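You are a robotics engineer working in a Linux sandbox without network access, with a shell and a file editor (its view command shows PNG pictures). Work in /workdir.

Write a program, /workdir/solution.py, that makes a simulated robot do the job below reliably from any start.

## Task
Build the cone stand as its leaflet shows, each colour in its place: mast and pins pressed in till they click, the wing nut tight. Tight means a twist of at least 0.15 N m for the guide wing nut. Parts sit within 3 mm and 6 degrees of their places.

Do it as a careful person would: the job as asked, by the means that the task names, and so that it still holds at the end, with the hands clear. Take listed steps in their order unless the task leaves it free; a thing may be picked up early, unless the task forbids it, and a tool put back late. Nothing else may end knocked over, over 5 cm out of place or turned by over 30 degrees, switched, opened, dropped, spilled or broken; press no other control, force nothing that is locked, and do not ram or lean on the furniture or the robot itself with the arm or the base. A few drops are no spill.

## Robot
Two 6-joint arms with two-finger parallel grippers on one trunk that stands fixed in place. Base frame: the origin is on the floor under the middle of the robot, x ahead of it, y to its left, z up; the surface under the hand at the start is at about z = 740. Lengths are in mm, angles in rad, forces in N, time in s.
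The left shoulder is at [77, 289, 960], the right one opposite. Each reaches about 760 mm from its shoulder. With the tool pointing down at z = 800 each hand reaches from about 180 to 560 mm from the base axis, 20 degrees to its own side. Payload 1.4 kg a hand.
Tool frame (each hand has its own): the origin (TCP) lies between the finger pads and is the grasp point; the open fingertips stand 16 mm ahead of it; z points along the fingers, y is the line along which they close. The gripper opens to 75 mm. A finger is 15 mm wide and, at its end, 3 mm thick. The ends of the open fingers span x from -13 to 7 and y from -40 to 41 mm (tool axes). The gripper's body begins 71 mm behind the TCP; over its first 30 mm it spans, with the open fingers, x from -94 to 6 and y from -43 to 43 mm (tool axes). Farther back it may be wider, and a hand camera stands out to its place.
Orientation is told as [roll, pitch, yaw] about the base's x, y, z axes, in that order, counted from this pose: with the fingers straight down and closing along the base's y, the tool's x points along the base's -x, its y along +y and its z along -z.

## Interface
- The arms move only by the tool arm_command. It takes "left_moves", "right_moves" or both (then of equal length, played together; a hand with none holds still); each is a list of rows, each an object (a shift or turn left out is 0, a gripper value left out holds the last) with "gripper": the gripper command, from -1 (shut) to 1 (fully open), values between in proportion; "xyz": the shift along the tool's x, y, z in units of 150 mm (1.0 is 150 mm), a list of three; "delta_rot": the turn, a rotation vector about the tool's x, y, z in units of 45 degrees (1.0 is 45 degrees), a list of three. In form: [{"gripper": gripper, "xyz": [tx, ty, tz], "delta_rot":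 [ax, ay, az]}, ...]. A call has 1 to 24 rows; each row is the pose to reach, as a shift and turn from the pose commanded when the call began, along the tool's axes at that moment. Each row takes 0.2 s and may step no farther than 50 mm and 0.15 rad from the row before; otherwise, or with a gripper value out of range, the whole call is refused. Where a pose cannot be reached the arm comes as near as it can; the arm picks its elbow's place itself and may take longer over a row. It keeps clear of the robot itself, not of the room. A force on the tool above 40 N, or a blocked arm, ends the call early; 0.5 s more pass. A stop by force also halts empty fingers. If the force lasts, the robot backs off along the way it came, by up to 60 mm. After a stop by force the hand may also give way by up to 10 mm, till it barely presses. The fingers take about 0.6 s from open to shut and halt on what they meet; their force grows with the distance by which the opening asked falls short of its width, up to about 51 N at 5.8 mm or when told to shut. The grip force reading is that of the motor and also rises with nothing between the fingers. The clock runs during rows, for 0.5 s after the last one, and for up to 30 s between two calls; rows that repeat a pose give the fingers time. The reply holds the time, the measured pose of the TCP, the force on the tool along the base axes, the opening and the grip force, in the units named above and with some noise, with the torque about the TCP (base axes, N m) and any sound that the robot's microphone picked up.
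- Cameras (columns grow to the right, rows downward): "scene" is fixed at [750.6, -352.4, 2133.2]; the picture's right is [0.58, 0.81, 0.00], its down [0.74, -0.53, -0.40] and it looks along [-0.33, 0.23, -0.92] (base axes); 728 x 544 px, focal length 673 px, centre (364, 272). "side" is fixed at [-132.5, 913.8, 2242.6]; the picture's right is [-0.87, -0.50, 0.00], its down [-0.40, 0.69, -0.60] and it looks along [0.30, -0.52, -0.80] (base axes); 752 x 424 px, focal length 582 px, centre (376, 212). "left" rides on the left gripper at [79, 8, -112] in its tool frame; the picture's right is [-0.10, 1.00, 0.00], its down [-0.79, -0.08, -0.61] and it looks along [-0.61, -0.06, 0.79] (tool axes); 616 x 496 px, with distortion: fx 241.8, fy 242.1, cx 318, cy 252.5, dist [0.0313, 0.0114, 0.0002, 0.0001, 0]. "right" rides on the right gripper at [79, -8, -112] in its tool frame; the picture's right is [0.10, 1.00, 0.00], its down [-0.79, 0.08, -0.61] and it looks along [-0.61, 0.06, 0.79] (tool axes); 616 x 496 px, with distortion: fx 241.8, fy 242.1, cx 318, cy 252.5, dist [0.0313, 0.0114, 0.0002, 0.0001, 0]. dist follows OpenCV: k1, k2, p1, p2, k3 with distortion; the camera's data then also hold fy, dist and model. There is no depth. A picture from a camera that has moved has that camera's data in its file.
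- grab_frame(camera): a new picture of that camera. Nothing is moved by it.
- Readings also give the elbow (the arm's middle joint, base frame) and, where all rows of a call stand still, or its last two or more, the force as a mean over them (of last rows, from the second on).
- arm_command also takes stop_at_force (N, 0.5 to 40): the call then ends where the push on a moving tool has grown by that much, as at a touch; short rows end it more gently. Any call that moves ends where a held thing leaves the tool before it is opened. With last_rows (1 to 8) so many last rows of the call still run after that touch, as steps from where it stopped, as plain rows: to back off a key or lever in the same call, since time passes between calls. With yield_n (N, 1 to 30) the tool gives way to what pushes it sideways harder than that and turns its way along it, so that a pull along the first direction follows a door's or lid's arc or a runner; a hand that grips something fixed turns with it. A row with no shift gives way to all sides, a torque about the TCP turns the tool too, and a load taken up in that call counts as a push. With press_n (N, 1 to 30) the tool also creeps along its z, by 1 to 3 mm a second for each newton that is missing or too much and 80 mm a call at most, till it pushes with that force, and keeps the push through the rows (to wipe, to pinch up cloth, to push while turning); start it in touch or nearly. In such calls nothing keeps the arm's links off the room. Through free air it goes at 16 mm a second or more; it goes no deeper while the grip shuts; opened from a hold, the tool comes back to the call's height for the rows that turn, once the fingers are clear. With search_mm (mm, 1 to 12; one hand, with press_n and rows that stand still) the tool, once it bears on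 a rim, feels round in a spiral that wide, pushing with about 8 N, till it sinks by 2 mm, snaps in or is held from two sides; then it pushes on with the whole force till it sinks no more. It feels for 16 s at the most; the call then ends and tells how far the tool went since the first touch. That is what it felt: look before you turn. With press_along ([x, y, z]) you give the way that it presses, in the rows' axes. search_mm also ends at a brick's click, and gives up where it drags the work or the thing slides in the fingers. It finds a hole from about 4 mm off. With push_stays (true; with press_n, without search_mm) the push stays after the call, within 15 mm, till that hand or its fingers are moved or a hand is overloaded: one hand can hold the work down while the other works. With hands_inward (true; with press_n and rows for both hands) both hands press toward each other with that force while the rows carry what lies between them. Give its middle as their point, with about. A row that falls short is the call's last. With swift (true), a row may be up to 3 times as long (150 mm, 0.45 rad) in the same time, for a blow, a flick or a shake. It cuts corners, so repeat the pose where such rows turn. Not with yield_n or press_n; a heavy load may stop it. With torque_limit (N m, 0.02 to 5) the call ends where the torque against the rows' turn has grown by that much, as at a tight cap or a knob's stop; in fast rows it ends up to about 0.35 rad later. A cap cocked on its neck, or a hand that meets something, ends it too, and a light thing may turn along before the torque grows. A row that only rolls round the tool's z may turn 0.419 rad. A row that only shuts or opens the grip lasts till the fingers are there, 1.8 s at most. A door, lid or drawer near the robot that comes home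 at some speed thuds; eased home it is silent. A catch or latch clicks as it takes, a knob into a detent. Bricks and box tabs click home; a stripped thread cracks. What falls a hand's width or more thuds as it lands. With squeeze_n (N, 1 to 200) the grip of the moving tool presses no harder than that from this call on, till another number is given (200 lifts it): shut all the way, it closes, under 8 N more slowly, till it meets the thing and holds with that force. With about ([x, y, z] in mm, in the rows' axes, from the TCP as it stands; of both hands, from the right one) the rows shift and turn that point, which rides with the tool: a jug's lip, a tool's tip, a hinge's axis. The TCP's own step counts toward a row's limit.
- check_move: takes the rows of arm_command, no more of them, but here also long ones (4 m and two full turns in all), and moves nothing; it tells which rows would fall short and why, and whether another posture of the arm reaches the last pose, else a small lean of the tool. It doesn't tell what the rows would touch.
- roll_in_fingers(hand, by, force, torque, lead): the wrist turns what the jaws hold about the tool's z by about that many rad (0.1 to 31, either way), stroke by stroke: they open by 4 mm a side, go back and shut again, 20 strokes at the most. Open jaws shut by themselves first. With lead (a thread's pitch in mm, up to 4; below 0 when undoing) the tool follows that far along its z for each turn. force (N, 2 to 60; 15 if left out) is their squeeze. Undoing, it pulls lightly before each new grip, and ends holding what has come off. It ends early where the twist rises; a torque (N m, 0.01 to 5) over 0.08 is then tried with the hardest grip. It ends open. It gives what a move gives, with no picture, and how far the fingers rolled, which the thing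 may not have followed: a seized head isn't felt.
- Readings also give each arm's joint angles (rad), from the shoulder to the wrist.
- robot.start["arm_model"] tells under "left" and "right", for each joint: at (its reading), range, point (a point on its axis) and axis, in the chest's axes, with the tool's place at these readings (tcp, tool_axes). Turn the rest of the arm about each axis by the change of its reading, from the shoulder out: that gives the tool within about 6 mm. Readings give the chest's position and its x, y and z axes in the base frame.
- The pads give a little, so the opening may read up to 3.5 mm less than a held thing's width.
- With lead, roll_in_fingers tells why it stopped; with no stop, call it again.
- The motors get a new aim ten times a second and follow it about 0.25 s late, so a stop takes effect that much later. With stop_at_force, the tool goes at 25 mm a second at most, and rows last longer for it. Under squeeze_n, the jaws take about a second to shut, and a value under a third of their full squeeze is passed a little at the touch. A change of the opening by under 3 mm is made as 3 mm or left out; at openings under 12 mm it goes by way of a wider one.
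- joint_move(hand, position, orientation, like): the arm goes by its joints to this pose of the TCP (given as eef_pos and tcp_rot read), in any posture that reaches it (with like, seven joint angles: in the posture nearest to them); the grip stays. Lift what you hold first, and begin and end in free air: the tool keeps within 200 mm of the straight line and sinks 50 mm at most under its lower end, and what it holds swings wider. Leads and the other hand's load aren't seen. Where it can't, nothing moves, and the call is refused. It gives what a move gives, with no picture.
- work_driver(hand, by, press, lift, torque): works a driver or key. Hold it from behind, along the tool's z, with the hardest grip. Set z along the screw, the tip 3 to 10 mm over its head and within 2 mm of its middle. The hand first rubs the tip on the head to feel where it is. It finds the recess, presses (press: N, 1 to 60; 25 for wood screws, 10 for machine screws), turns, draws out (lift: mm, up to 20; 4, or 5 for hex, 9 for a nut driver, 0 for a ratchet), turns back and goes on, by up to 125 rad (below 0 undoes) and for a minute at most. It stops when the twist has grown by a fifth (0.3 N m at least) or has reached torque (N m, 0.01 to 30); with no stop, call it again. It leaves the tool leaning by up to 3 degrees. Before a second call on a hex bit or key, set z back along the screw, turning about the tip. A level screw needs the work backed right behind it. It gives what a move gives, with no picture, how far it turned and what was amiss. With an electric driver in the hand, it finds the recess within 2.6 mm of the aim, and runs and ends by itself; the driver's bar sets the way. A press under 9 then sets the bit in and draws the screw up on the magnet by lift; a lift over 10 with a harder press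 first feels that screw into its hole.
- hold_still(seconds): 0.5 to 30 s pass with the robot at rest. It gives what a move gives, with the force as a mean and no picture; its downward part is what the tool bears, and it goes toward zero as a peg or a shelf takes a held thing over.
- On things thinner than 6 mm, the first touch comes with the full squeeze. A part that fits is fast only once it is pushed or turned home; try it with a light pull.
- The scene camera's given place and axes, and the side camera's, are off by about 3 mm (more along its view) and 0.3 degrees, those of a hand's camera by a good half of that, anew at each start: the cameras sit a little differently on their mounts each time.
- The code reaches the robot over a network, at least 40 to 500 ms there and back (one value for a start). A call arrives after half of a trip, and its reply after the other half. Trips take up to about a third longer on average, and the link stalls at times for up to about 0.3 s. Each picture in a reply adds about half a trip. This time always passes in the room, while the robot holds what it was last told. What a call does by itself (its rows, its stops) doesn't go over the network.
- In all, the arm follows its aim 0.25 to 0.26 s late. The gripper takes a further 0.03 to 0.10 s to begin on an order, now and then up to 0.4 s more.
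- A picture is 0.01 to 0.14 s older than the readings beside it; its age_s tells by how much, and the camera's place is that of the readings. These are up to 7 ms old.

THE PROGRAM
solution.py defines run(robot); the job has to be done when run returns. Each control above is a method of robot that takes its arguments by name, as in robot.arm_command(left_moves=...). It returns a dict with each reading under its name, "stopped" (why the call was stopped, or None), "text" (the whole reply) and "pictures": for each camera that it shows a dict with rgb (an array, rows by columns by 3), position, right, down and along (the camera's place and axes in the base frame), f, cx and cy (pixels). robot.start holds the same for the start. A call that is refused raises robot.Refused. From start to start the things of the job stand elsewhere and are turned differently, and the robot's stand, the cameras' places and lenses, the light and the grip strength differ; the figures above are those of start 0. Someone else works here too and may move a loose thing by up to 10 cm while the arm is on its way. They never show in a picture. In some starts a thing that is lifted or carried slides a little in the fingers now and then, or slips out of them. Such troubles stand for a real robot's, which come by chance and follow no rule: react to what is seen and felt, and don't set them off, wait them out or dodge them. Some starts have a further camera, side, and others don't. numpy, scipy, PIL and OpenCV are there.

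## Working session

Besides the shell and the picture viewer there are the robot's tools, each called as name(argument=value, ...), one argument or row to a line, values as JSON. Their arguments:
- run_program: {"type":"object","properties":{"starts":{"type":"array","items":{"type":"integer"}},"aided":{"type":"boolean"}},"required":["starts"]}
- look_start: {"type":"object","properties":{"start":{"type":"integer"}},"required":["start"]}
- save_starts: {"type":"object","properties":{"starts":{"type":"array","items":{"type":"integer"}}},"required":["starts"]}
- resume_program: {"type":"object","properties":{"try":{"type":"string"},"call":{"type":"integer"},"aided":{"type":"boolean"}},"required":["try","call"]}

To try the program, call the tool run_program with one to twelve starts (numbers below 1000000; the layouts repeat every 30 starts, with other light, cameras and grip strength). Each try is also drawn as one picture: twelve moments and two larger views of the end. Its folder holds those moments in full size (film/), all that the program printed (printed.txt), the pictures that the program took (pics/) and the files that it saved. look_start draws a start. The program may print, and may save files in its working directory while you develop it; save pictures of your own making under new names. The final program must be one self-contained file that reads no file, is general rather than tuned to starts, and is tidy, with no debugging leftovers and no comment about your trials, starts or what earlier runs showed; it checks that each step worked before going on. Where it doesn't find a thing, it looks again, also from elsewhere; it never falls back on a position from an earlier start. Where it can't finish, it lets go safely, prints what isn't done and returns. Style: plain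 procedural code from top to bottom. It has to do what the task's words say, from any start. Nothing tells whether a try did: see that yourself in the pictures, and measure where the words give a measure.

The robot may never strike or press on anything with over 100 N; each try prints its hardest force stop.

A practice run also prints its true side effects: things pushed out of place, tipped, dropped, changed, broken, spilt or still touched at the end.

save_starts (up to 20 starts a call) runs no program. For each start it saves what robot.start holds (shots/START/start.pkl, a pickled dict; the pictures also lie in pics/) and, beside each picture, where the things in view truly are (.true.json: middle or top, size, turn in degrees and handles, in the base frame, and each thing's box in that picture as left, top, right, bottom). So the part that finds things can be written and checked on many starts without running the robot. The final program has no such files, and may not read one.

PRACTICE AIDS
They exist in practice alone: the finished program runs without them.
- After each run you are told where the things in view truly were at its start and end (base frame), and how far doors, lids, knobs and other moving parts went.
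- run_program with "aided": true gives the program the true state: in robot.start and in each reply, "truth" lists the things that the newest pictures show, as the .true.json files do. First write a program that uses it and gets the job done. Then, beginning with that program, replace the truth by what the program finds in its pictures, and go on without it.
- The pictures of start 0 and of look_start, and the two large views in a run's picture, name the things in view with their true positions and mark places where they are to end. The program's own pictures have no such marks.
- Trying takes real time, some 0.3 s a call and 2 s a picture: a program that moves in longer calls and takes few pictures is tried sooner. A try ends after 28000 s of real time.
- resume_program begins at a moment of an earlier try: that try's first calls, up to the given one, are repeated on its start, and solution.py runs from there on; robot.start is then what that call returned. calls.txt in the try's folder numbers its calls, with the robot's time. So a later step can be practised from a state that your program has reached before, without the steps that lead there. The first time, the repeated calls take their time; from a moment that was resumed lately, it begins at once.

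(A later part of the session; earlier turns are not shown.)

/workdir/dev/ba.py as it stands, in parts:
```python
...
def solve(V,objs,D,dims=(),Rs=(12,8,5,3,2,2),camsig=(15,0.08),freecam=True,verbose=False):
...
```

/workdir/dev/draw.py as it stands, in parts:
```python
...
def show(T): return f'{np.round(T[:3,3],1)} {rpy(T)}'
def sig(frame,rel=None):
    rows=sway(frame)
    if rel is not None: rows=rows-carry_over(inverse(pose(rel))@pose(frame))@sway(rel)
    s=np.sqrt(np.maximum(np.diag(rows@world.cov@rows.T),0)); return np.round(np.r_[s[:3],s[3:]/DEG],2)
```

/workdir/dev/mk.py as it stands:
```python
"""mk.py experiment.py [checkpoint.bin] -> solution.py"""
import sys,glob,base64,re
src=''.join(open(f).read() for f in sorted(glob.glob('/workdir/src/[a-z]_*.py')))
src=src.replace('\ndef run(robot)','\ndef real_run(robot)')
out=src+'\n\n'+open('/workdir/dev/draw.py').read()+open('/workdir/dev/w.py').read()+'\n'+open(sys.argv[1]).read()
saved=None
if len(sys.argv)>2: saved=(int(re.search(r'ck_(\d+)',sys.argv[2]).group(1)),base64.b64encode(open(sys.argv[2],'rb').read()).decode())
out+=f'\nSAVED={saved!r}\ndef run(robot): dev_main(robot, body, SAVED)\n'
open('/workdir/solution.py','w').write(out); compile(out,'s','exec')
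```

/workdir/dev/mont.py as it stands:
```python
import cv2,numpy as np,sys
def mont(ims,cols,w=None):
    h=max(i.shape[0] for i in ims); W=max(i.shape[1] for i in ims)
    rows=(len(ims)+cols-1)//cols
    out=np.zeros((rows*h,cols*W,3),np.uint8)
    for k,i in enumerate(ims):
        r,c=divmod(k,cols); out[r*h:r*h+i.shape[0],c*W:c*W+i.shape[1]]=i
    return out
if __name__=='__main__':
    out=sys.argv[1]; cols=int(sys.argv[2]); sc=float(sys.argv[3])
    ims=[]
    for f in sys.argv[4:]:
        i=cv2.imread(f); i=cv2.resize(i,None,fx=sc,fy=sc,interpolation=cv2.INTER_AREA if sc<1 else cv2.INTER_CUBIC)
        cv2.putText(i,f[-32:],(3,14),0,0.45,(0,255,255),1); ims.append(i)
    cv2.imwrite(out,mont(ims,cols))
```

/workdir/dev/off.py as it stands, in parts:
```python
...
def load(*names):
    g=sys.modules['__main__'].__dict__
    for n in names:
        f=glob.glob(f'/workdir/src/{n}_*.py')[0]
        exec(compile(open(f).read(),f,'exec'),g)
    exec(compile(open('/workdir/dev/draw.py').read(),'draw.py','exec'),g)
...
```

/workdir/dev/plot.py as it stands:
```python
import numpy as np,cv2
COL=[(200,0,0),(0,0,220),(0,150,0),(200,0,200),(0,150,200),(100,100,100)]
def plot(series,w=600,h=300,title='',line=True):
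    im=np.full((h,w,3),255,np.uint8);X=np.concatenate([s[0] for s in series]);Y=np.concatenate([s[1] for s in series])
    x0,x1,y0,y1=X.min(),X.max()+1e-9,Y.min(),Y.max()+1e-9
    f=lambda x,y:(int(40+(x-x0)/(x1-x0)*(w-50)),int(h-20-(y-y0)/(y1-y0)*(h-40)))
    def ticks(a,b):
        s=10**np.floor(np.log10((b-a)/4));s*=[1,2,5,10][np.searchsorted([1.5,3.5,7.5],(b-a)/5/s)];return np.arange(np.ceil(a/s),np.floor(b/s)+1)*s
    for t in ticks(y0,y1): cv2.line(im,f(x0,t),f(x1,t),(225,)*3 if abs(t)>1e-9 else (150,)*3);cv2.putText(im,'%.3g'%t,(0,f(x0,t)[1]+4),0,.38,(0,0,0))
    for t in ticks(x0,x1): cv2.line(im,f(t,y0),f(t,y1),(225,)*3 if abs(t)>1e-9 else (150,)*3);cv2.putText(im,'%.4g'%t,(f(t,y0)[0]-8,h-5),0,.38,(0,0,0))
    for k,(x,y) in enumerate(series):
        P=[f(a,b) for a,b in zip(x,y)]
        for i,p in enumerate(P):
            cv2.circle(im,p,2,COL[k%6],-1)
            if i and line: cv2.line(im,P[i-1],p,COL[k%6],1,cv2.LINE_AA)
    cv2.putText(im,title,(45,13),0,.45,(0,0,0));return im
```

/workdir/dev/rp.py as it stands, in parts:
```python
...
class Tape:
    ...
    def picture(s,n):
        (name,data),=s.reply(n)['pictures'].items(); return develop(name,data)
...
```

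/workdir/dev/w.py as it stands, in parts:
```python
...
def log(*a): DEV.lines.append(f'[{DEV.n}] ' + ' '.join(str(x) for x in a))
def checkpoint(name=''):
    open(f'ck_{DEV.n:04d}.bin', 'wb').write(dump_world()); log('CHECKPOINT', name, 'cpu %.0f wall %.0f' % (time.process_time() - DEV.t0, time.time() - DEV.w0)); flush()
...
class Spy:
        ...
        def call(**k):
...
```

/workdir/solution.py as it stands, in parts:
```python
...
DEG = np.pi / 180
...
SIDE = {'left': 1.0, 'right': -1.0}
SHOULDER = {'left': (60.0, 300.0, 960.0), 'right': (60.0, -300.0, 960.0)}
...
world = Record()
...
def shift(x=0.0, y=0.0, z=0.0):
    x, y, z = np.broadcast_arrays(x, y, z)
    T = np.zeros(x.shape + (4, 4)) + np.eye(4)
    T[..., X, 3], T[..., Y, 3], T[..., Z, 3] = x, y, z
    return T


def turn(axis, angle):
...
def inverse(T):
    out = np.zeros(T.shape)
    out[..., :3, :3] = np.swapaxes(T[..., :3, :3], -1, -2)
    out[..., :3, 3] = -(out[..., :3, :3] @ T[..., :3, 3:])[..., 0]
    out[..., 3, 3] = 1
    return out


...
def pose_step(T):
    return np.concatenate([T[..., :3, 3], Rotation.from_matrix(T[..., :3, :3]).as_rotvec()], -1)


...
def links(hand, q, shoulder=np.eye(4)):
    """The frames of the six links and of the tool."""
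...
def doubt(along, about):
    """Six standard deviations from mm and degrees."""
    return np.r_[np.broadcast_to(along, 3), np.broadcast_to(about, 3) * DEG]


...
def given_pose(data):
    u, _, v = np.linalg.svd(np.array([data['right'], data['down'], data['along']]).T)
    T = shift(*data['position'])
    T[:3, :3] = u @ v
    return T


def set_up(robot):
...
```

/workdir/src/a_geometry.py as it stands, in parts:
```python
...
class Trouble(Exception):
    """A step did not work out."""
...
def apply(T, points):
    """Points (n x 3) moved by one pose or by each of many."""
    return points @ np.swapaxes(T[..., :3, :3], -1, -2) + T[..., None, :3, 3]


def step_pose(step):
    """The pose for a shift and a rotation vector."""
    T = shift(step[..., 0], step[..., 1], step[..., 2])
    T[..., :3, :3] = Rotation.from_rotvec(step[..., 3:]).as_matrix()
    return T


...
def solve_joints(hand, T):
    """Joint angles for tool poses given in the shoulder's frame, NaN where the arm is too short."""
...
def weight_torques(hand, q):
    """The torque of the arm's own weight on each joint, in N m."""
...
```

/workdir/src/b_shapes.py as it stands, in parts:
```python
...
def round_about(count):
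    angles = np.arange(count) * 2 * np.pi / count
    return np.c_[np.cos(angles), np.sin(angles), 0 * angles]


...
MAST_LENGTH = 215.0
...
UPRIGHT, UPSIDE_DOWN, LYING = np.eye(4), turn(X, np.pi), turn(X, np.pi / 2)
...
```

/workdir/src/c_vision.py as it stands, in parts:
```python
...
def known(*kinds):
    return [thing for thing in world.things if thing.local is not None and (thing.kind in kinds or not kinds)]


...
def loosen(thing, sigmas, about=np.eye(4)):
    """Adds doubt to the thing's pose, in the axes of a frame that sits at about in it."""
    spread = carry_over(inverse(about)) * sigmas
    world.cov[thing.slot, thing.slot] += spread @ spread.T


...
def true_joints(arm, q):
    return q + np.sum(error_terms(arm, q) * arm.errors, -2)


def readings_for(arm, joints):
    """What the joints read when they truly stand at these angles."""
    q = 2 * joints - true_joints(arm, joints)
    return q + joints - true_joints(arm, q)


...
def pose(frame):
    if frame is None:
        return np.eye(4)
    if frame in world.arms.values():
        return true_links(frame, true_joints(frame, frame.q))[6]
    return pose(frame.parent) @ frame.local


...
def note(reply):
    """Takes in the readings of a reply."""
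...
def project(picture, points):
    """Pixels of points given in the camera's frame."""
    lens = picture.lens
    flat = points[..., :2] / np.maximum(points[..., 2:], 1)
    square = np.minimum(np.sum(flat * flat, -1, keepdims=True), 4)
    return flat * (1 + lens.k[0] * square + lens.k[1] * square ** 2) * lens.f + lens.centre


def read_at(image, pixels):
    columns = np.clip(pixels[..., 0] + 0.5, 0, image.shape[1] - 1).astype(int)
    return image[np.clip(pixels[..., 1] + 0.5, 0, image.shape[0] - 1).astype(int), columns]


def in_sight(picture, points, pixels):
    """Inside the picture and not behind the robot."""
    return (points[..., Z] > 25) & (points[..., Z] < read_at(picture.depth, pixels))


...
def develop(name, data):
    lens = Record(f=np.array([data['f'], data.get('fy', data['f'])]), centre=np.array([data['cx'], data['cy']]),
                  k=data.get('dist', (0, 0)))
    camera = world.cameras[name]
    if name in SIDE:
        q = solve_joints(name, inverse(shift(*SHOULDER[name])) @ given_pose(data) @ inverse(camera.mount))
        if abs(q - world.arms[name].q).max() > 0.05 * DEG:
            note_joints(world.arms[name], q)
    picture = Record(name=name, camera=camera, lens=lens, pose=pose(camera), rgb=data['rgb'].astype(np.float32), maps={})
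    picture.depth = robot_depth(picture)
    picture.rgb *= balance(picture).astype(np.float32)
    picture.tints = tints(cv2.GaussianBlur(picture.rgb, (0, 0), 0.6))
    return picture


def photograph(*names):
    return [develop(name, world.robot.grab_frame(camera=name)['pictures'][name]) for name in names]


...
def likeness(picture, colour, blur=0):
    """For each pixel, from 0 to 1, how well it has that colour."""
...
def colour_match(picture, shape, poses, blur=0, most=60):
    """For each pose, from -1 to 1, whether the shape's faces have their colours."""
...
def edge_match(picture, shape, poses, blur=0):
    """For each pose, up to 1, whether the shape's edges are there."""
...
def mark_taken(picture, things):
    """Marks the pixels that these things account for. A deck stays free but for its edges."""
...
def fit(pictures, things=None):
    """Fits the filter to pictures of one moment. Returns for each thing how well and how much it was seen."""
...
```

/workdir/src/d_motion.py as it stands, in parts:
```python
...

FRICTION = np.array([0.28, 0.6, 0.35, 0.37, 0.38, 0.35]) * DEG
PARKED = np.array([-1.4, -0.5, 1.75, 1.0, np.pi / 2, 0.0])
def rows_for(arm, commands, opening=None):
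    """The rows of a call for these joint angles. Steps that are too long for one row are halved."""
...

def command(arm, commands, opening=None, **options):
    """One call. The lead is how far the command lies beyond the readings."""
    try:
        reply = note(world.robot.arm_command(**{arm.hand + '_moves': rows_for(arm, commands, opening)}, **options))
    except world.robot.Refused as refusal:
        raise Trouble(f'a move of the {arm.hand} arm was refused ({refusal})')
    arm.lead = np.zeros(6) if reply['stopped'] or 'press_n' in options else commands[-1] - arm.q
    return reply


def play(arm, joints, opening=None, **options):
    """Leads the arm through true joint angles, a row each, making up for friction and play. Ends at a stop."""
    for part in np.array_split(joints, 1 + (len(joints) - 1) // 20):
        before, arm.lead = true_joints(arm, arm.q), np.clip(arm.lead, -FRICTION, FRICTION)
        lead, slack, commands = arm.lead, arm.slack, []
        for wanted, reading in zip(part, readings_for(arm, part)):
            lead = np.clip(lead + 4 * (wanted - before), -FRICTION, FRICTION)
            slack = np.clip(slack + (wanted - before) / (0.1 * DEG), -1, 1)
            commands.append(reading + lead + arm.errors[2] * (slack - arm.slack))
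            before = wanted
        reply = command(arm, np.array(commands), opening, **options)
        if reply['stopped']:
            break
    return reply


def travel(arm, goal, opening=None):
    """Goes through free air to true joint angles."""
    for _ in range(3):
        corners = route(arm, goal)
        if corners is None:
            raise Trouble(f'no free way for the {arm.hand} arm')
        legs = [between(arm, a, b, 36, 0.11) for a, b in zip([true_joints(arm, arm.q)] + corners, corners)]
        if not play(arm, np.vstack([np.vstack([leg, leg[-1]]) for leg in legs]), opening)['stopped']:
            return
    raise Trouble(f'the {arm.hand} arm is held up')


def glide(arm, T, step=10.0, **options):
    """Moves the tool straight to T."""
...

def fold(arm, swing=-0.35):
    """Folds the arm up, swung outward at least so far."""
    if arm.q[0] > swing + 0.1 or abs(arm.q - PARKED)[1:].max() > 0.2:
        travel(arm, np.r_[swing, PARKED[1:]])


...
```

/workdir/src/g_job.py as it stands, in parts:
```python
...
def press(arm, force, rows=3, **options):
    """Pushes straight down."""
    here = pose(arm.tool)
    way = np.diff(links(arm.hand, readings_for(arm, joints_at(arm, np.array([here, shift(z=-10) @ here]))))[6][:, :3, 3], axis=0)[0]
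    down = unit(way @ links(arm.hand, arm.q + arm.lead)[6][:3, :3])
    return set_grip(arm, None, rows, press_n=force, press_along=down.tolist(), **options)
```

```bash
cd /workdir; cat > /tmp/t.py <<'E'
import sys; sys.path.insert(0,'/workdir/dev'); import rp
t=Tape('/workdir/runs/015_start0'); set_up(t)
def reading(r,h):
    T=shift(*np.subtract(r[h+'_eef_pos'],SHOULDER[h])); T[:3,:3]=Rotation.from_euler('xyz',r[h+'_tcp_rot']).as_matrix()@turn(Y,np.pi)[:3,:3]; return T
for h in SIDE:
    A=[];B=[];S=[]
    for n,(name,k,r) in enumerate(t.tape,1):
        if name=='arm_command':
            last=r
            if h+'_moves' in k: B.append(pose_step(inverse(reading(r,h))@links(h,np.delete(r[h+'_joint angles'],2))[6]))
            else: S.append(np.r_[r[h+'_eef_pos'],np.array(r[h+'_tcp_rot'])/DEG,np.delete(r[h+'_joint angles'],2)/DEG])
        elif k['camera']==h: A.append(pose_step(inverse(reading(last,h))@inverse(shift(*SHOULDER[h]))@given_pose(r['pictures'][h])@inverse(world.cameras[h].mount)))
    A=np.array(A)/doubt(1,1);B=np.array(B)/doubt(1,1); print(h,'pic-reading',A.mean(0),A.std(0)); print('  fk-reading',B.mean(0),B.std(0)); print('  still',np.array(S)[5:25].std(0)); print(world.cameras[h].mount)
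E
OMP_NUM_THREADS=1 python3 /tmp/t.py; tail -n 32 runs/009_start0/solution.py | cut -c1-200
```

```text
left pic-reading [-0.17 -0.37 -0.02  0.08 -0.05 -0.03] [0.24 0.2  0.16 0.05 0.04 0.05]
  fk-reading [-0.03 -0.   -0.01  0.   -0.   -0.  ] [0.25 0.27 0.16 0.06 0.06 0.05]
  still [0.05 0.   0.   0.   0.   0.01 0.   0.   0.   0.   0.   0.  ]
[[  -0.1    -0.79   -0.61   78.86]
 [   1.     -0.08   -0.06    8.02]
 [  -0.     -0.61    0.79 -111.86]
 [   0.      0.      0.      1.  ]]
right pic-reading [-0.07  0.22 -0.32  0.02  0.06  0.03] [0.24 0.27 0.2  0.06 0.05 0.05]
  fk-reading [-0.01  0.05  0.02 -0.02  0.   -0.01] [0.27 0.25 0.22 0.06 0.06 0.05]
  still [0.05 0.02 0.   0.   0.   0.   0.   0.   0.   0.   0.   0.  ]
[[   0.1    -0.79   -0.61   79.3 ]
 [   1.      0.08    0.06   -8.39]
 [  -0.     -0.61    0.79 -112.28]
 [   0.      0.      0.      1.  ]]
        if S['r']['stopped'] or 'out of reach' in S['r']['text']:
            print('STOP',S['r']['stopped'],[l for l in S['r']['text'].split('\n') if 'reach' in l]);S['cmd'][h]=pose(h);return False
    return True
def move(h,T,grip=None,step=35,astep=0.12,**kw):
    C=S['cmd'][h];d=T[:3,3]-C[:3,3];rv=Rot.from_matrix(C[:3,:3].T@T[:3,:3]).as_rotvec()
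    n=int(max(1,np.ceil(np.linalg.norm(d)/step),np.ceil(np.linalg.norm(rv)/astep)))
    Ts=[frame(C[:3,:3]@Rot.from_rotvec(rv*(i+1)/n).as_matrix(),C[:3,3]+d*(i+1)/n) for i in range(n)]
    if min(margin(ik(h,t)) for t in Ts)<0.02: print('unreachable',T[:3,3]);return False
    return send(h,Ts+[T],grip,**kw)
def snap(h,tag=''):
    p=S['robot'].grab_frame(camera=h)['pictures'][h]
    LOG.append(dict(h=h,tag=tag,pic=p,r={k:v for k,v in S['r'].items() if k not in('pictures',)},cmd=dict(S['cmd'])))
def dump(): pickle.dump(LOG,open('log.pkl','wb'))
def run(robot):
    init(robot); D=np.radians; rng=np.random.default_rng(1); L=[]
    move('left',tool((330,250,980),0,D(10)))
    h='right'
    def go(qs,tag,**kw):
        send(h,[fk(h,q) for q in qs],**kw); r=S['r']
        L.append(dict(tag=tag,qs=np.array(qs),r={k:v for k,v in r.items() if k!='pictures'}))
    T=tool((480,-100,900),D(25),D(35))
    move(h,T); q=ik(h,T); q=q+D(2); go([q-D(1),q,q],'start')
    for i in range(30): q=q+D(.03); go([q],'tiny')
    for i in range(30): q=q+D(.1); go([q],'small')
    for i in range(20): q=q+D(.1)*np.eye(6)[0]; go([q],'j1')
    for i in range(20): q=q+D(.5)*np.eye(6)[5]; go([q],'j6')
    for i in range(10): go([q],'hold')
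    for i in range(15): go([q-D(.1)*k/8 for k in range(1,9)],'slow') ; q=q-D(.1)
    for i in range(15): go([q-D(.4)*k/8 for k in range(1,9)],'slow2') ; q=q-D(.4)
    for i in range(10):
        go([q+D(1.0)*(-1)**k*(1-k/12) for k in range(13)],'dither')
    pickle.dump(L,open('log.pkl','wb'))
```

```bash
cd /workdir; cat > /tmp/t.py <<'E'
import sys; sys.path.insert(0,'/workdir/dev'); import rp
from plot import plot
from mont import mont
def reading(r,h):
    T=shift(*np.subtract(r[h+'_eef_pos'],SHOULDER[h])); T[:3,:3]=Rotation.from_euler('xyz',r[h+'_tcp_rot']).as_matrix()@turn(Y,np.pi)[:3,:3]; return T
ims={}
for s in (0,13):
    L=pickle.load(open(f'/workdir/runs/009_start{s}/log.pkl','rb'))
    C=np.array([e['qs'][-1] for e in L]); Q=np.array([solve_joints('right',reading(e['r'],'right')) for e in L]); n=np.arange(len(L))
    for j in range(6): ims[j,s]=plot([(n,(C-Q)[:,j]/DEG)],750,170,f'J{j+1} lead start {s}')
cv2.imwrite('/tmp/m.png',mont([ims[k] for k in sorted(ims)],2))
E
cd dev; OMP_NUM_THREADS=1 python3 /tmp/t.py
```

```text
(no output)
```

View /tmp/m.png

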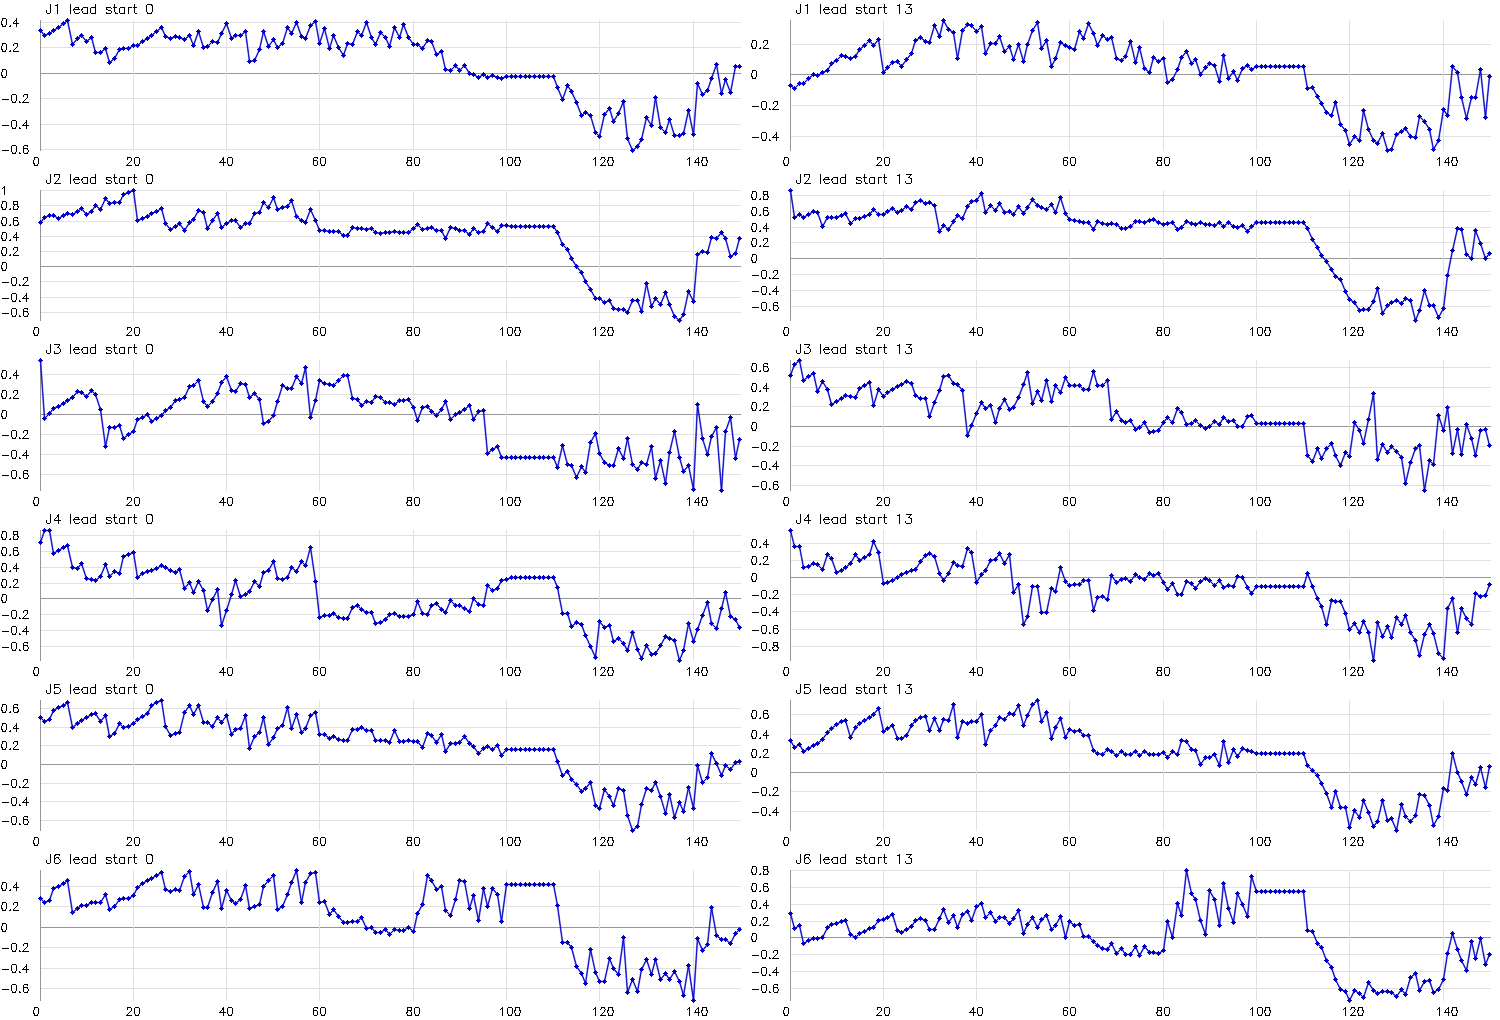

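```bash
cd /workdir; cat > dev/c15.py <<'E'
import sys; sys.path.insert(0,'/workdir/dev'); import rp
from scipy.optimize import least_squares
def reading(r,h):
    T=shift(*np.subtract(r[h+'_eef_pos'],SHOULDER[h])); T[:3,:3]=Rotation.from_euler('xyz',r[h+'_tcp_rot']).as_matrix()@turn(Y,np.pi)[:3,:3]; return T
for h in SIDE:
    rel=[];Q=[];V=[]
    for run in sys.argv[1:]:
        t=Tape(run); c=np.eye(4); T0=reading(t.start,h); T0[:3,:3]=turn(Y,np.pi)[:3,:3]
        for name,k,r in t.tape:
            if h+'_moves' in k and not isinstance(r,str):
                R=[c]+[c@step_pose(np.r_[np.array(x['xyz'])*150,np.array(x['delta_rot'])*np.pi/4]) for x in k[h+'_moves']]; c=R[-1]
                qs=solve_joints(h,T0@np.array(R)); d=np.diff(qs,axis=0); d=d[abs(d).max(1)>1e-3]
                if len(d)>3 and k[h+'_moves'][-1]['xyz']==k[h+'_moves'][-2]['xyz']: rel.append(c);Q.append(solve_joints(h,reading(r,h)));V.append(d[-1]/DEG)
    rel,Q,V=map(np.array,(rel,Q,V)); tau=weight_torques(h,Q); s=np.clip(V/.3,-1,1)
    def res(x,sh=False):
        L=(solve_joints(h,shift(*x)@T0@rel)-Q)/DEG; out=[]
        for j in range(6):
            A=np.c_[np.ones(len(Q)),tau[:,j],s[:,j],s[:,j]*abs(tau[:,j]),V[:,j]]; w=np.linalg.solve(A.T@A+.01*np.eye(5),A.T@L[:,j]); out.append(L[:,j]-A@w)
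            if sh: print(j+1,'const,tau,sign,sign*tau,vel',w,'rms %.2f'%out[-1].std(),'tau %.1f..%.1f'%(tau[:,j].min(),tau[:,j].max()))
        return np.r_[np.concatenate(out),x/20]
    x=least_squares(res,np.zeros(3)).x; print(h,len(Q),x); res(x,True)
E
OMP_NUM_THREADS=1 python3 dev/c15.py runs/015_start0 runs/016_start0 runs/014_start0
```

```text
left 34 [-0.9   1.08 -1.99]
1 const,tau,sign,sign*tau,vel [-0.26  0.    0.25  0.    0.05] rms 0.29 tau 0.0..0.0
2 const,tau,sign,sign*tau,vel [-0.03 -0.02 -0.18  0.1   0.06] rms 0.32 tau 1.3..11.9
3 const,tau,sign,sign*tau,vel [-1.79  0.42  0.74 -0.08  0.16] rms 0.44 tau 4.3..6.1
4 const,tau,sign,sign*tau,vel [-0.41 -0.38  0.38  0.24  0.04] rms 0.54 tau -0.5..1.3
5 const,tau,sign,sign*tau,vel [-0.5   0.3   0.38  0.26  0.07] rms 0.24 tau -0.2..0.2
6 const,tau,sign,sign*tau,vel [ 0.03 -0.03  0.24  0.02  0.06] rms 0.30 tau -0.0..0.0
right 28 [-0.38 -0.66  0.92]
1 const,tau,sign,sign*tau,vel [ 0.08  0.    0.33  0.   -0.02] rms 0.23 tau 0.0..0.0
2 const,tau,sign,sign*tau,vel [-0.44  0.06  0.    0.09 -0.03] rms 0.30 tau 1.2..10.0
3 const,tau,sign,sign*tau,vel [-0.56  0.03  0.85 -0.06  0.05] rms 0.33 tau 4.4..6.1
4 const,tau,sign,sign*tau,vel [0.47 0.07 0.39 0.38 0.02] rms 0.29 tau -0.5..1.2
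5 const,tau,sign,sign*tau,vel [ 0.47  0.01  0.55  0.29 -0.04] rms 0.19 tau -0.3..0.4
6 const,tau,sign,sign*tau,vel [-0.   -0.02  0.25 -0.01  0.09] rms 0.28 tau -0.0..0.0
```

```bash
cd /workdir/runs/016_start0; python3 ../../dev/mont.py /tmp/m.png 2 0.8 o0025_left.jpg o0029_left.jpg o0033_left.jpg o0042_left.jpg
```

```text
(no output)
```

View /tmp/m.png

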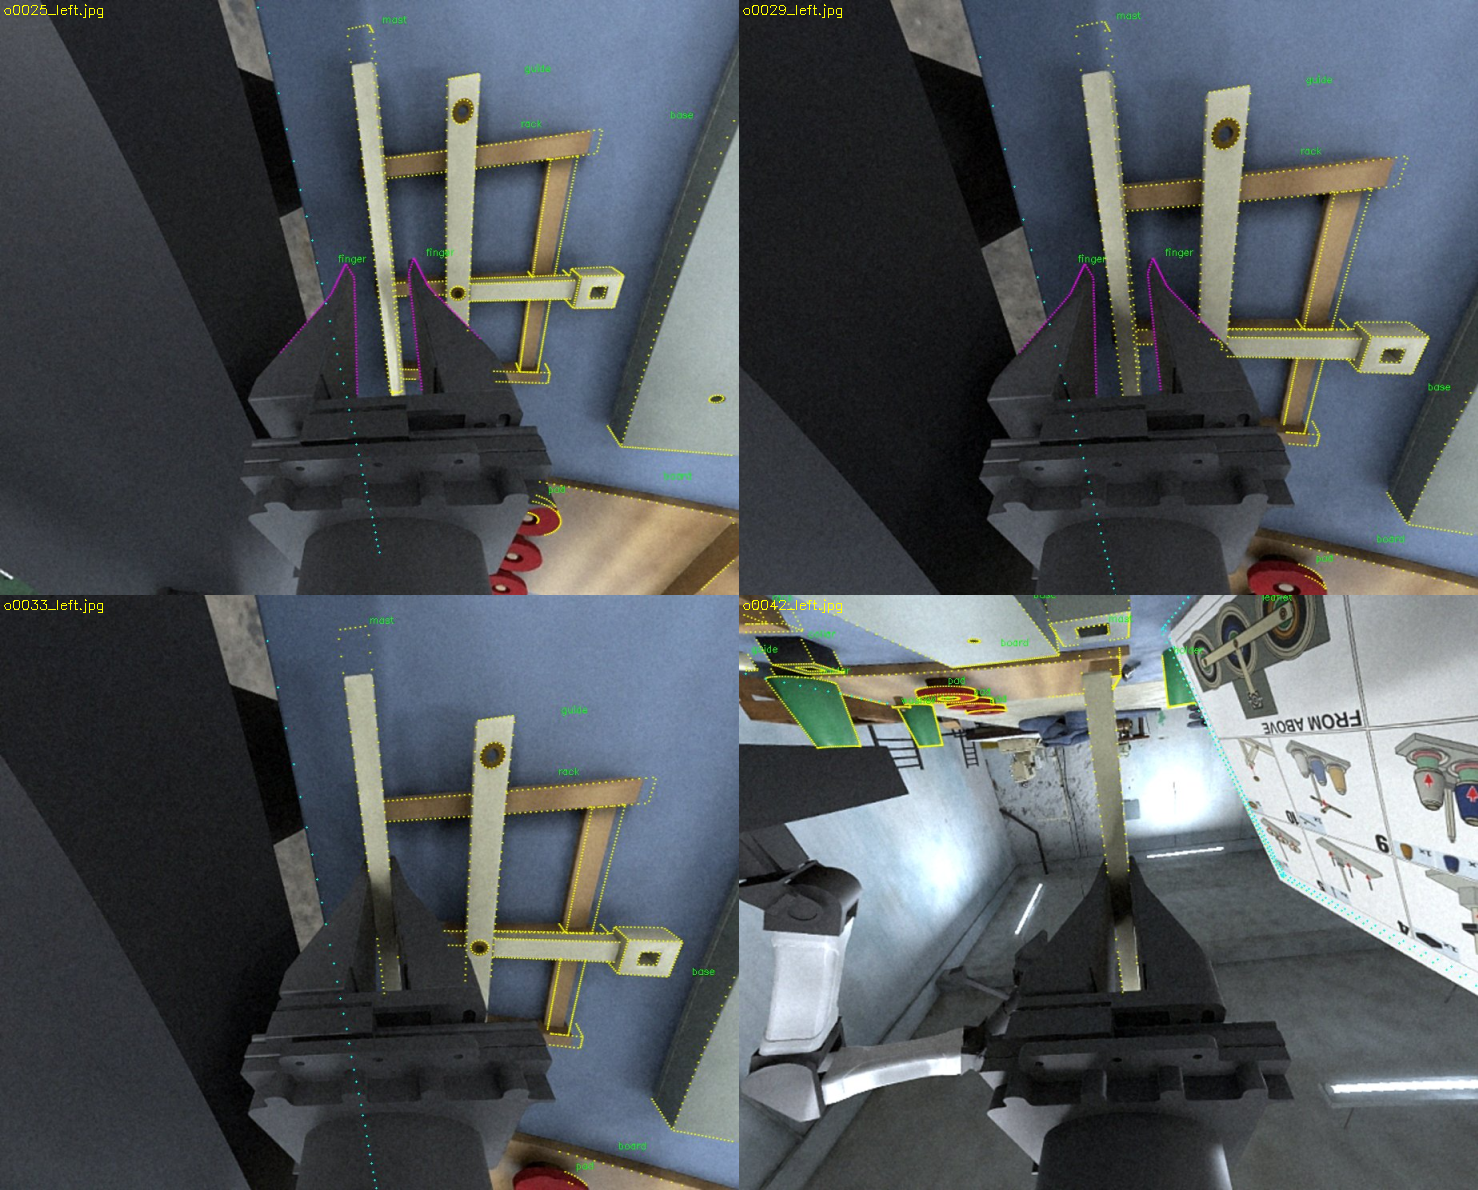

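```bash
cd /workdir; cat > /tmp/e.py <<'E'
import sys; sys.path.insert(0,'/workdir/dev'); from sub import sub
sub('c',"if abs(q - world.arms[name].q).max() > 0.05 * DEG:","if abs(q - world.arms[name].q).max() > 0.8 * DEG:")
s=open('/workdir/src/d_motion.py').read()
a=s.index('def command('); b=s.index('def travel(')
s=s[:a]+'''def command(arm, commands, opening=None, **options):
    """One call. The lead is how far the command lies beyond the readings."""
    try:
        reply = note(world.robot.arm_command(**{arm.hand + '_moves': rows_for(arm, commands, opening)}, **options))
    except world.robot.Refused as refusal:
        raise Trouble(f'a move of the {arm.hand} arm was refused ({refusal})')
    arm.lead = np.zeros(6) if reply['stopped'] or 'press_n' in options else commands[-1] - arm.q
    return reply


def play(arm, joints, opening=None, touching=False, **options):
    """Leads the arm through true joint angles, a row each, making up for friction and play. Ends at a stop.
    In free air, most of what the arm then falls short by is put down to its droop."""
    for part in np.array_split(joints, 1 + (len(joints) - 1) // 20):
        before, slack, commands = true_joints(arm, arm.q), arm.slack, []
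        frictions = FRICTION[0] + FRICTION[1] * abs(weight_torques(arm.hand, part))
        lead = arm.lead
        for wanted, reading, friction in zip(part, readings_for(arm, part), frictions):
            lead = np.clip(lead + 3 * (wanted - before), -friction, friction)
            slack = np.clip(slack + (wanted - before) / (0.1 * DEG), -1, 1)
            commands.append(reading + lead + arm.errors[2] * (slack - arm.slack))
            before = wanted
        reply = command(arm, np.array(commands), opening, **options)
        if reply['stopped']:
            break
        if not touching:
            arm.lead = 0.7 * lead + 0.3 * arm.lead
    return reply


'''+s[b:]
s=s.replace("FRICTION = np.array([0.28, 0.6, 0.35, 0.37, 0.38, 0.35]) * DEG","FRICTION = np.array([[0.26, 0.1, 0.1, 0.3, 0.36, 0.28], [0, 0.065, 0.045, 0.15, 0, 0]]) * DEG  # idle, and per N m of load")
s=s.replace('''def fold(arm''','''def settle(arm, T, point, slack, tries=4):
    """Glides to T again and again till a point of the tool is within the slack, given along the base's axes."""
    for _ in range(tries):
        off = apply(pose(arm.tool), point[None])[0] - apply(T, point[None])[0]
        log('      off', off)
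        if np.linalg.norm(off / slack) < 1:
            return True
        glide(arm, T, 5)
    return False


def fold(arm''')
open('/workdir/src/d_motion.py','w').write(s)
E
python3 /tmp/e.py
cat > /tmp/t.py <<'E'
import sys; sys.path.insert(0,'/workdir/dev'); import rp
t=ck('/workdir/runs/016_start0/ck_0021.bin')
mast,=known('mast'); print(show(inverse(pose(known('guide')[0]))@pose(mast)))
def scan(p):
    mark_taken(p,()); z=np.arange(-36,37,3.)
    for F in (np.eye(4),shift(z=215)@UPSIDE_DOWN):
        P=pose(mast)@F@shift(z=z); print((100*colour_match(p,mast.model,P)).astype(int)); print((100*edge_match(p,mast.model,P)).astype(int))
qs={h:a.q for h,a in world.arms.items()}
for a in world.arms.values(): a.q=PARKED.copy()
scan(t.picture(5))
for h in qs: world.arms[h].q=qs[h]
for n in (22,23,24): note(t.reply(n))
p=t.picture(25); fit([p]); scan(p)
E
OMP_NUM_THREADS=1 python3 /tmp/t.py
```

```text
[-119.8  130.5    4.5] [89.9 -0.2 -0.3]
[64 63 68 70 72 69 72 73 71 75 74 72 72 71 69 71 76 68 46 33 29 29 23 21 20]
[42 39 45 45 45 46 47 48 42 50 50 48 54 53 48 50 53 52 46 46 50 46 50 46 46]
[ 44  47  48  39   6  11  10  11   4 -18 -33 -29 -33 -36 -34 -30 -35 -32 -31 -32 -33 -27  -7   9  15]
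[48 51 51 47 52 50 47 51 54 50 49 49 50 46 44 45 41 43 42 42 39 41 41 37 40]
[64 64 70 71 71 71 71 72 64 57 51 58 60 60 57 60 64 59 52 51 51 51 51 51 51]
[44 44 42 46 48 43 48 50 47 51 51 50 55 53 53 57 58 56 54 50 54 53 48 50 49]
[ 44  44  44   5  -7  -4 -16 -25 -14  -9  -3   0   5   1 -10  -5  -1   0   0   1   1   2   1   1   1]
[46 48 49 47 50 50 48 52 53 45 51 48 45 45 45 40 42 42 39 41 39 38 39 37 36]
```

```bash
cd /workdir; cat > /tmp/e.py <<'E'
import sys; sys.path.insert(0,'/workdir/dev'); from sub import sub
sub('e','''def find(thing''','''def follow_mast(mast, picture):
    """The mast's sides do not tell where it ends, so its colour is followed along it. Its tenon shows which way it points."""
    view = inverse(picture.pose) @ pose(mast)
    face = 5 * round_about(4)[np.argmax(round_about(4) @ inverse(view)[:3, 3])]
    points = apply(view, face + np.outer(np.arange(-40, MAST_LENGTH + 40), (0, 0, 1)))
    pixels = project(picture, points)
    cream = in_sight(picture, points, pixels) * (2 * read_at(likeness(picture, 'cream'), pixels) - 1)
    offsets = np.arange(-40, 41)
    offset = offsets[np.argmax(np.convolve(cream, np.ones(int(MAST_LENGTH)), 'valid') - 0.1 * abs(offsets))]
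    log('follow', offset)
    if abs(offset) > 1:
        mast.local = mast.local @ shift(z=offset)
        loosen(mast, doubt((0, 0, 1.5), 0))


def find(thing''','''    fit(pictures[-1:], [thing])
    return True''','''    fit(pictures[-1:], [thing])
    if thing.kind == 'mast':
        follow_mast(thing, pictures[-1])
    return True''')
E
python3 /tmp/e.py
cat > /tmp/t.py <<'E'
import sys; sys.path.insert(0,'/workdir/dev'); import rp
t=ck('/workdir/runs/016_start0/ck_0021.bin')
mast,=known('mast'); L=mast.local.copy()
qs={h:a.q for h,a in world.arms.items()}
for a in world.arms.values(): a.q=PARKED.copy()
follow_mast(mast,t.picture(5)); mast.local=L
for h in qs: world.arms[h].q=qs[h]
for n in (22,23,24): note(t.reply(n))
p=t.picture(25); fit([p]);follow_mast(mast,p); fit([p],[mast]); follow_mast(mast,p); out()
t=ck('/workdir/runs/016_start0/ck_0042.bin'); mast,=known('mast'); p=t.picture(42);follow_mast(mast,p); fit([p],[mast]); follow_mast(mast,p); out()
print(show(inverse(pose(world.base))@pose(mast)),sig(mast,world.base))
E
OMP_NUM_THREADS=1 python3 /tmp/t.py
cat > dev/x3.py <<'E'
def body(robot):
    mast,=known('mast'); hold=world.hold; arm=hold.arm; arm.lead=arm.lead*0.5
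    seat=lambda z: pose(world.base)@shift(75,0,10+z)
    tool=lambda z: seat(z)@hold.place@inverse(mast.local)
    def look(name):
        p,=photograph(arm.hand); fit([p]); follow_mast(mast,p); fit([p],[mast]); log(name,'rel',show(inverse(seat(0)@hold.place)@pose(mast)),sig(mast,world.base)); return p
    look('start')
    for z in (44,38):
        glide(arm,tool(z),4); settle(arm,tool(z),mast.local[:3,3],np.array([1,1,2.])); look('hover')
    checkpoint('above')
    press(arm,12,search_mm=5); log('rel',show(inverse(seat(0)@hold.place)@pose(mast))); look('search')
    press(arm,28,rows=10); log('rel',show(inverse(seat(0)@hold.place)@pose(mast))); look('press')
    photograph('scene')
E
python3 dev/mk.py dev/x3.py runs/016_start0/ck_0042.bin
```

```text
[21] follow 13
[21]   fit left 
[21] follow 11
[21]   fit left mast:0.80/144
[21] follow 1
[42] follow 12
[42]   fit left mast:0.87/51
[42] follow 0
[74.9  1.  56.8] [  0.5   0.7 -90.3] [1.5  0.29 0.48 0.15 0.96 0.89]
```

resume_program(
  try="016_start0",
  call=42,
)

```text
start 0: the program ran to its end; ended at 145 s after 14 calls; force stops 0; side effects: cs mast is still touched; picture: runs/017_start0/film.png
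truly, at the start (base frame, mm): stand base middle [431.0, -78.0, 762.0], turned -87.0 degrees; cone dish middle [235.0, 117.0, 748.0], turned 106.0 degrees; felt pad middle [313.0, -329.0, 760.0], turned 175.0 degrees; cone holder middle [568.0, -363.0, 765.0], turned -36.0 degrees; topstitch cone middle [370.0, 242.0, 798.0], turned -61.0 degrees; cone dish middle [352.0, 139.0, 748.0], turned -178.0 degrees; felt pad middle [307.0, -401.0, 760.0], turned 175.0 degrees; cone holder middle [205.0, -298.0, 773.0], turned -157.0 degrees; topstitch cone middle [570.0, 265.0, 798.0], turned -121.0 degrees; cone dish middle [471.0, 130.0, 748.0], turned 180.0 degrees; felt pad middle [300.0, -472.0, 760.0], turned 175.0 degrees; cone holder middle [201.0, -472.0, 773.0], turned 108.0 degrees; topstitch cone middle [231.0, 228.0, 798.0], turned 128.0 degrees; mast collar middle [264.0, -235.0, 747.0], turned -93.0 degrees; thread guide middle [289.0, -95.0, 758.0], turned -90.0 degrees; brass washer middle [227.0, -393.0, 758.0], turned 175.0 degrees
truly, at the end (base frame, mm): stand base middle [431.0, -78.0, 762.0], turned -87.0 degrees; cone dish middle [235.0, 117.0, 748.0], turned 106.0 degrees; felt pad middle [313.0, -329.0, 760.0], turned 175.0 degrees; cone holder middle [568.0, -363.0, 765.0], turned -36.0 degrees; topstitch cone middle [370.0, 242.0, 798.0], turned -61.0 degrees; cone dish middle [352.0, 139.0, 748.0], turned -178.0 degrees; felt pad middle [307.0, -401.0, 760.0], turned 175.0 degrees; cone holder middle [205.0, -298.0, 773.0], turned -157.0 degrees; topstitch cone middle [570.0, 265.0, 798.0], turned -121.0 degrees; cone dish middle [471.0, 130.0, 748.0], turned 180.0 degrees; felt pad middle [300.0, -472.0, 760.0], turned 175.0 degrees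; cone holder middle [201.0, -472.0, 773.0], turned 108.0 degrees; topstitch cone middle [231.0, 228.0, 798.0], turned 128.0 degrees; mast collar middle [264.0, -235.0, 747.0], turned -93.0 degrees; thread guide middle [289.0, -95.0, 758.0], turned -90.0 degrees; brass washer middle [227.0, -393.0, 758.0], turned 175.0 degrees
```

```bash
cd /workdir; cut -c1-330 runs/017*/log.txt
```

```text
[43]   fit left mast:0.81/57
[43] follow 12
[43]   fit left mast:0.87/51
[43] start rel [-0.9 -0.1 46.7] [ 0.5  0.6 -0.2] [1.39 0.26 0.47 0.14 0.91 0.89]
[44]     l 2  t 121.8 [484.2, -74.1, 860.8] F [-2.1, 0.8, 1.5] M [-0.01, -0.01, 0.04] w 9.4 51.5
[44]       off [-0.27 -0.24 -5.54]
[45]     l 3  t 123.2 [483.3, -72.4, 862.9] F [1.2, -1.4, -2.7] M [0.0, -0.02, 0.02] w 9.4 51.0
[45]       off [-2.29  1.99 -4.1 ]
[46]     l 2  t 124.3 [484.9, -75.0, 867.7] F [3.7, -1.9, -3.2] M [0.01, 0.07, -0.05] w 9.4 50.5
[46]       off [2.06 0.51 1.03]
[47]     l 2  t 125.4 [482.3, -76.3, 867.2] F [1.6, -0.4, -2.4] M [-0.01, -0.04, 0.02] w 9.4 50.9
[47]       off [-0.45 -0.15  0.32]
[48]   fit left rack:0.54/55 mast:0.86/51
[48] follow 0
[48]   fit left mast:0.86/51
[48] hover rel [-0.4 -0.9 44.4] [-0.1  0.2 -0.1] [1.24 0.25 0.32 0.13 0.83 0.88]
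[49]     l 3  t 127.5 [482.2, -76.1, 857.7] F [-2.8, 2.0, 2.2] M [0.02, 0.03, -0.02] w 9.4 51.2
[49]       off [-1.45  0.75 -2.77]
[50]     l 2  t 128.6 [484.1, -76.1, 860.3] F [1.6, 0.1, -0.5] M [0.03, 0.0, 0.0] w 9.4 51.0
[50]       off [ 0.38 -0.59 -0.16]
[51]   fit left mast:0.87/51
[51] follow 1
[51]   fit left mast:0.87/51
[51] hover rel [ 0.1  0.2 37.7] [ 0.2  0.2 -0.1] [1.12 0.23 0.27 0.12 0.77 0.88]
[51] CHECKPOINT above cpu 1 wall 176
[52]     l 3 {'press_n': 12, 'press_along': [0.98, 0.06, 0.17], 'search_mm': 5} t 141.1 [485.2, -77.2, 824.1] F [-4.0, 3.1, 7.5] M [-0.08, 0.16, 0.1] w 9.4 51.1 the left tool went since the first touch: [0.9, -1.3, -28.6]
[52] rel [3.5 0.1 1.4] [ 0.3 -0.8 -3.3]
[53]   fit left mast:0.86/29 coll:0.52/8 pad:0.41/22 pad:0.42/26 pad:0.48/39
[53] follow 36
[53]   fit left mast:0.78/38
[53] search rel [ 2.7  0.1 36.7] [ 0.4 -0.8 -3.6] [1.05 0.18 0.47 0.12 0.74 0.87]
[54]     l 10 {'press_n': 28, 'press_along': [0.99, 0.04, 0.15]} t 144.4 [485.5, -78.7, 822.2] F [-18.1, 13.4, 30.0] M [5.48, -0.14, 0.81] w 9.6 51.1
[54] rel [ 5.3 -0.4 34.5] [ 0.2 -3.  -5.8]
[55]   fit left mast:0.85/27 guid:0.51/30 pad:0.52/13 pad:0.01/8 pad:0.48/25
[55] follow 40
[55]   fit left mast:0.74/20
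[55] press rel [ 3.  -0.1 75.1] [ 0.3 -3.  -5.8] [1.01 0.21 0.61 0.11 0.71 0.87]
[56] CHECKPOINT end cpu 2 wall 226
```

```bash
cd /workdir/runs/017_start0; ls . pics | tr '\n' ' '; python3 - <<'E'
import cv2,glob,numpy as np
a=cv2.imread(sorted(glob.glob('pics/*scene.png'))[-1])[200:480,220:560]; a=cv2.resize(a,None,fx=2.6,fy=2.6,interpolation=cv2.INTER_CUBIC)
b=cv2.imread('o0055_left.jpg')[:728,:]; cv2.imwrite('/tmp/m.png',np.hstack([a,b]))
E
```

```text
.: calls.txt ck_0051.bin ck_0056.bin film film.png log.txt o0043_left.jpg o0048_left.jpg o0051_left.jpg o0053_left.jpg o0055_left.jpg pics printed.txt solution.py tape.pkl  pics: 058_left.json 058_left.png 059_left.json 059_left.png 065_left.json 065_left.png 069_left.json 069_left.png 072_left.json 072_left.png 074_left.json 074_left.png 075_scene.json 075_scene.png 
```

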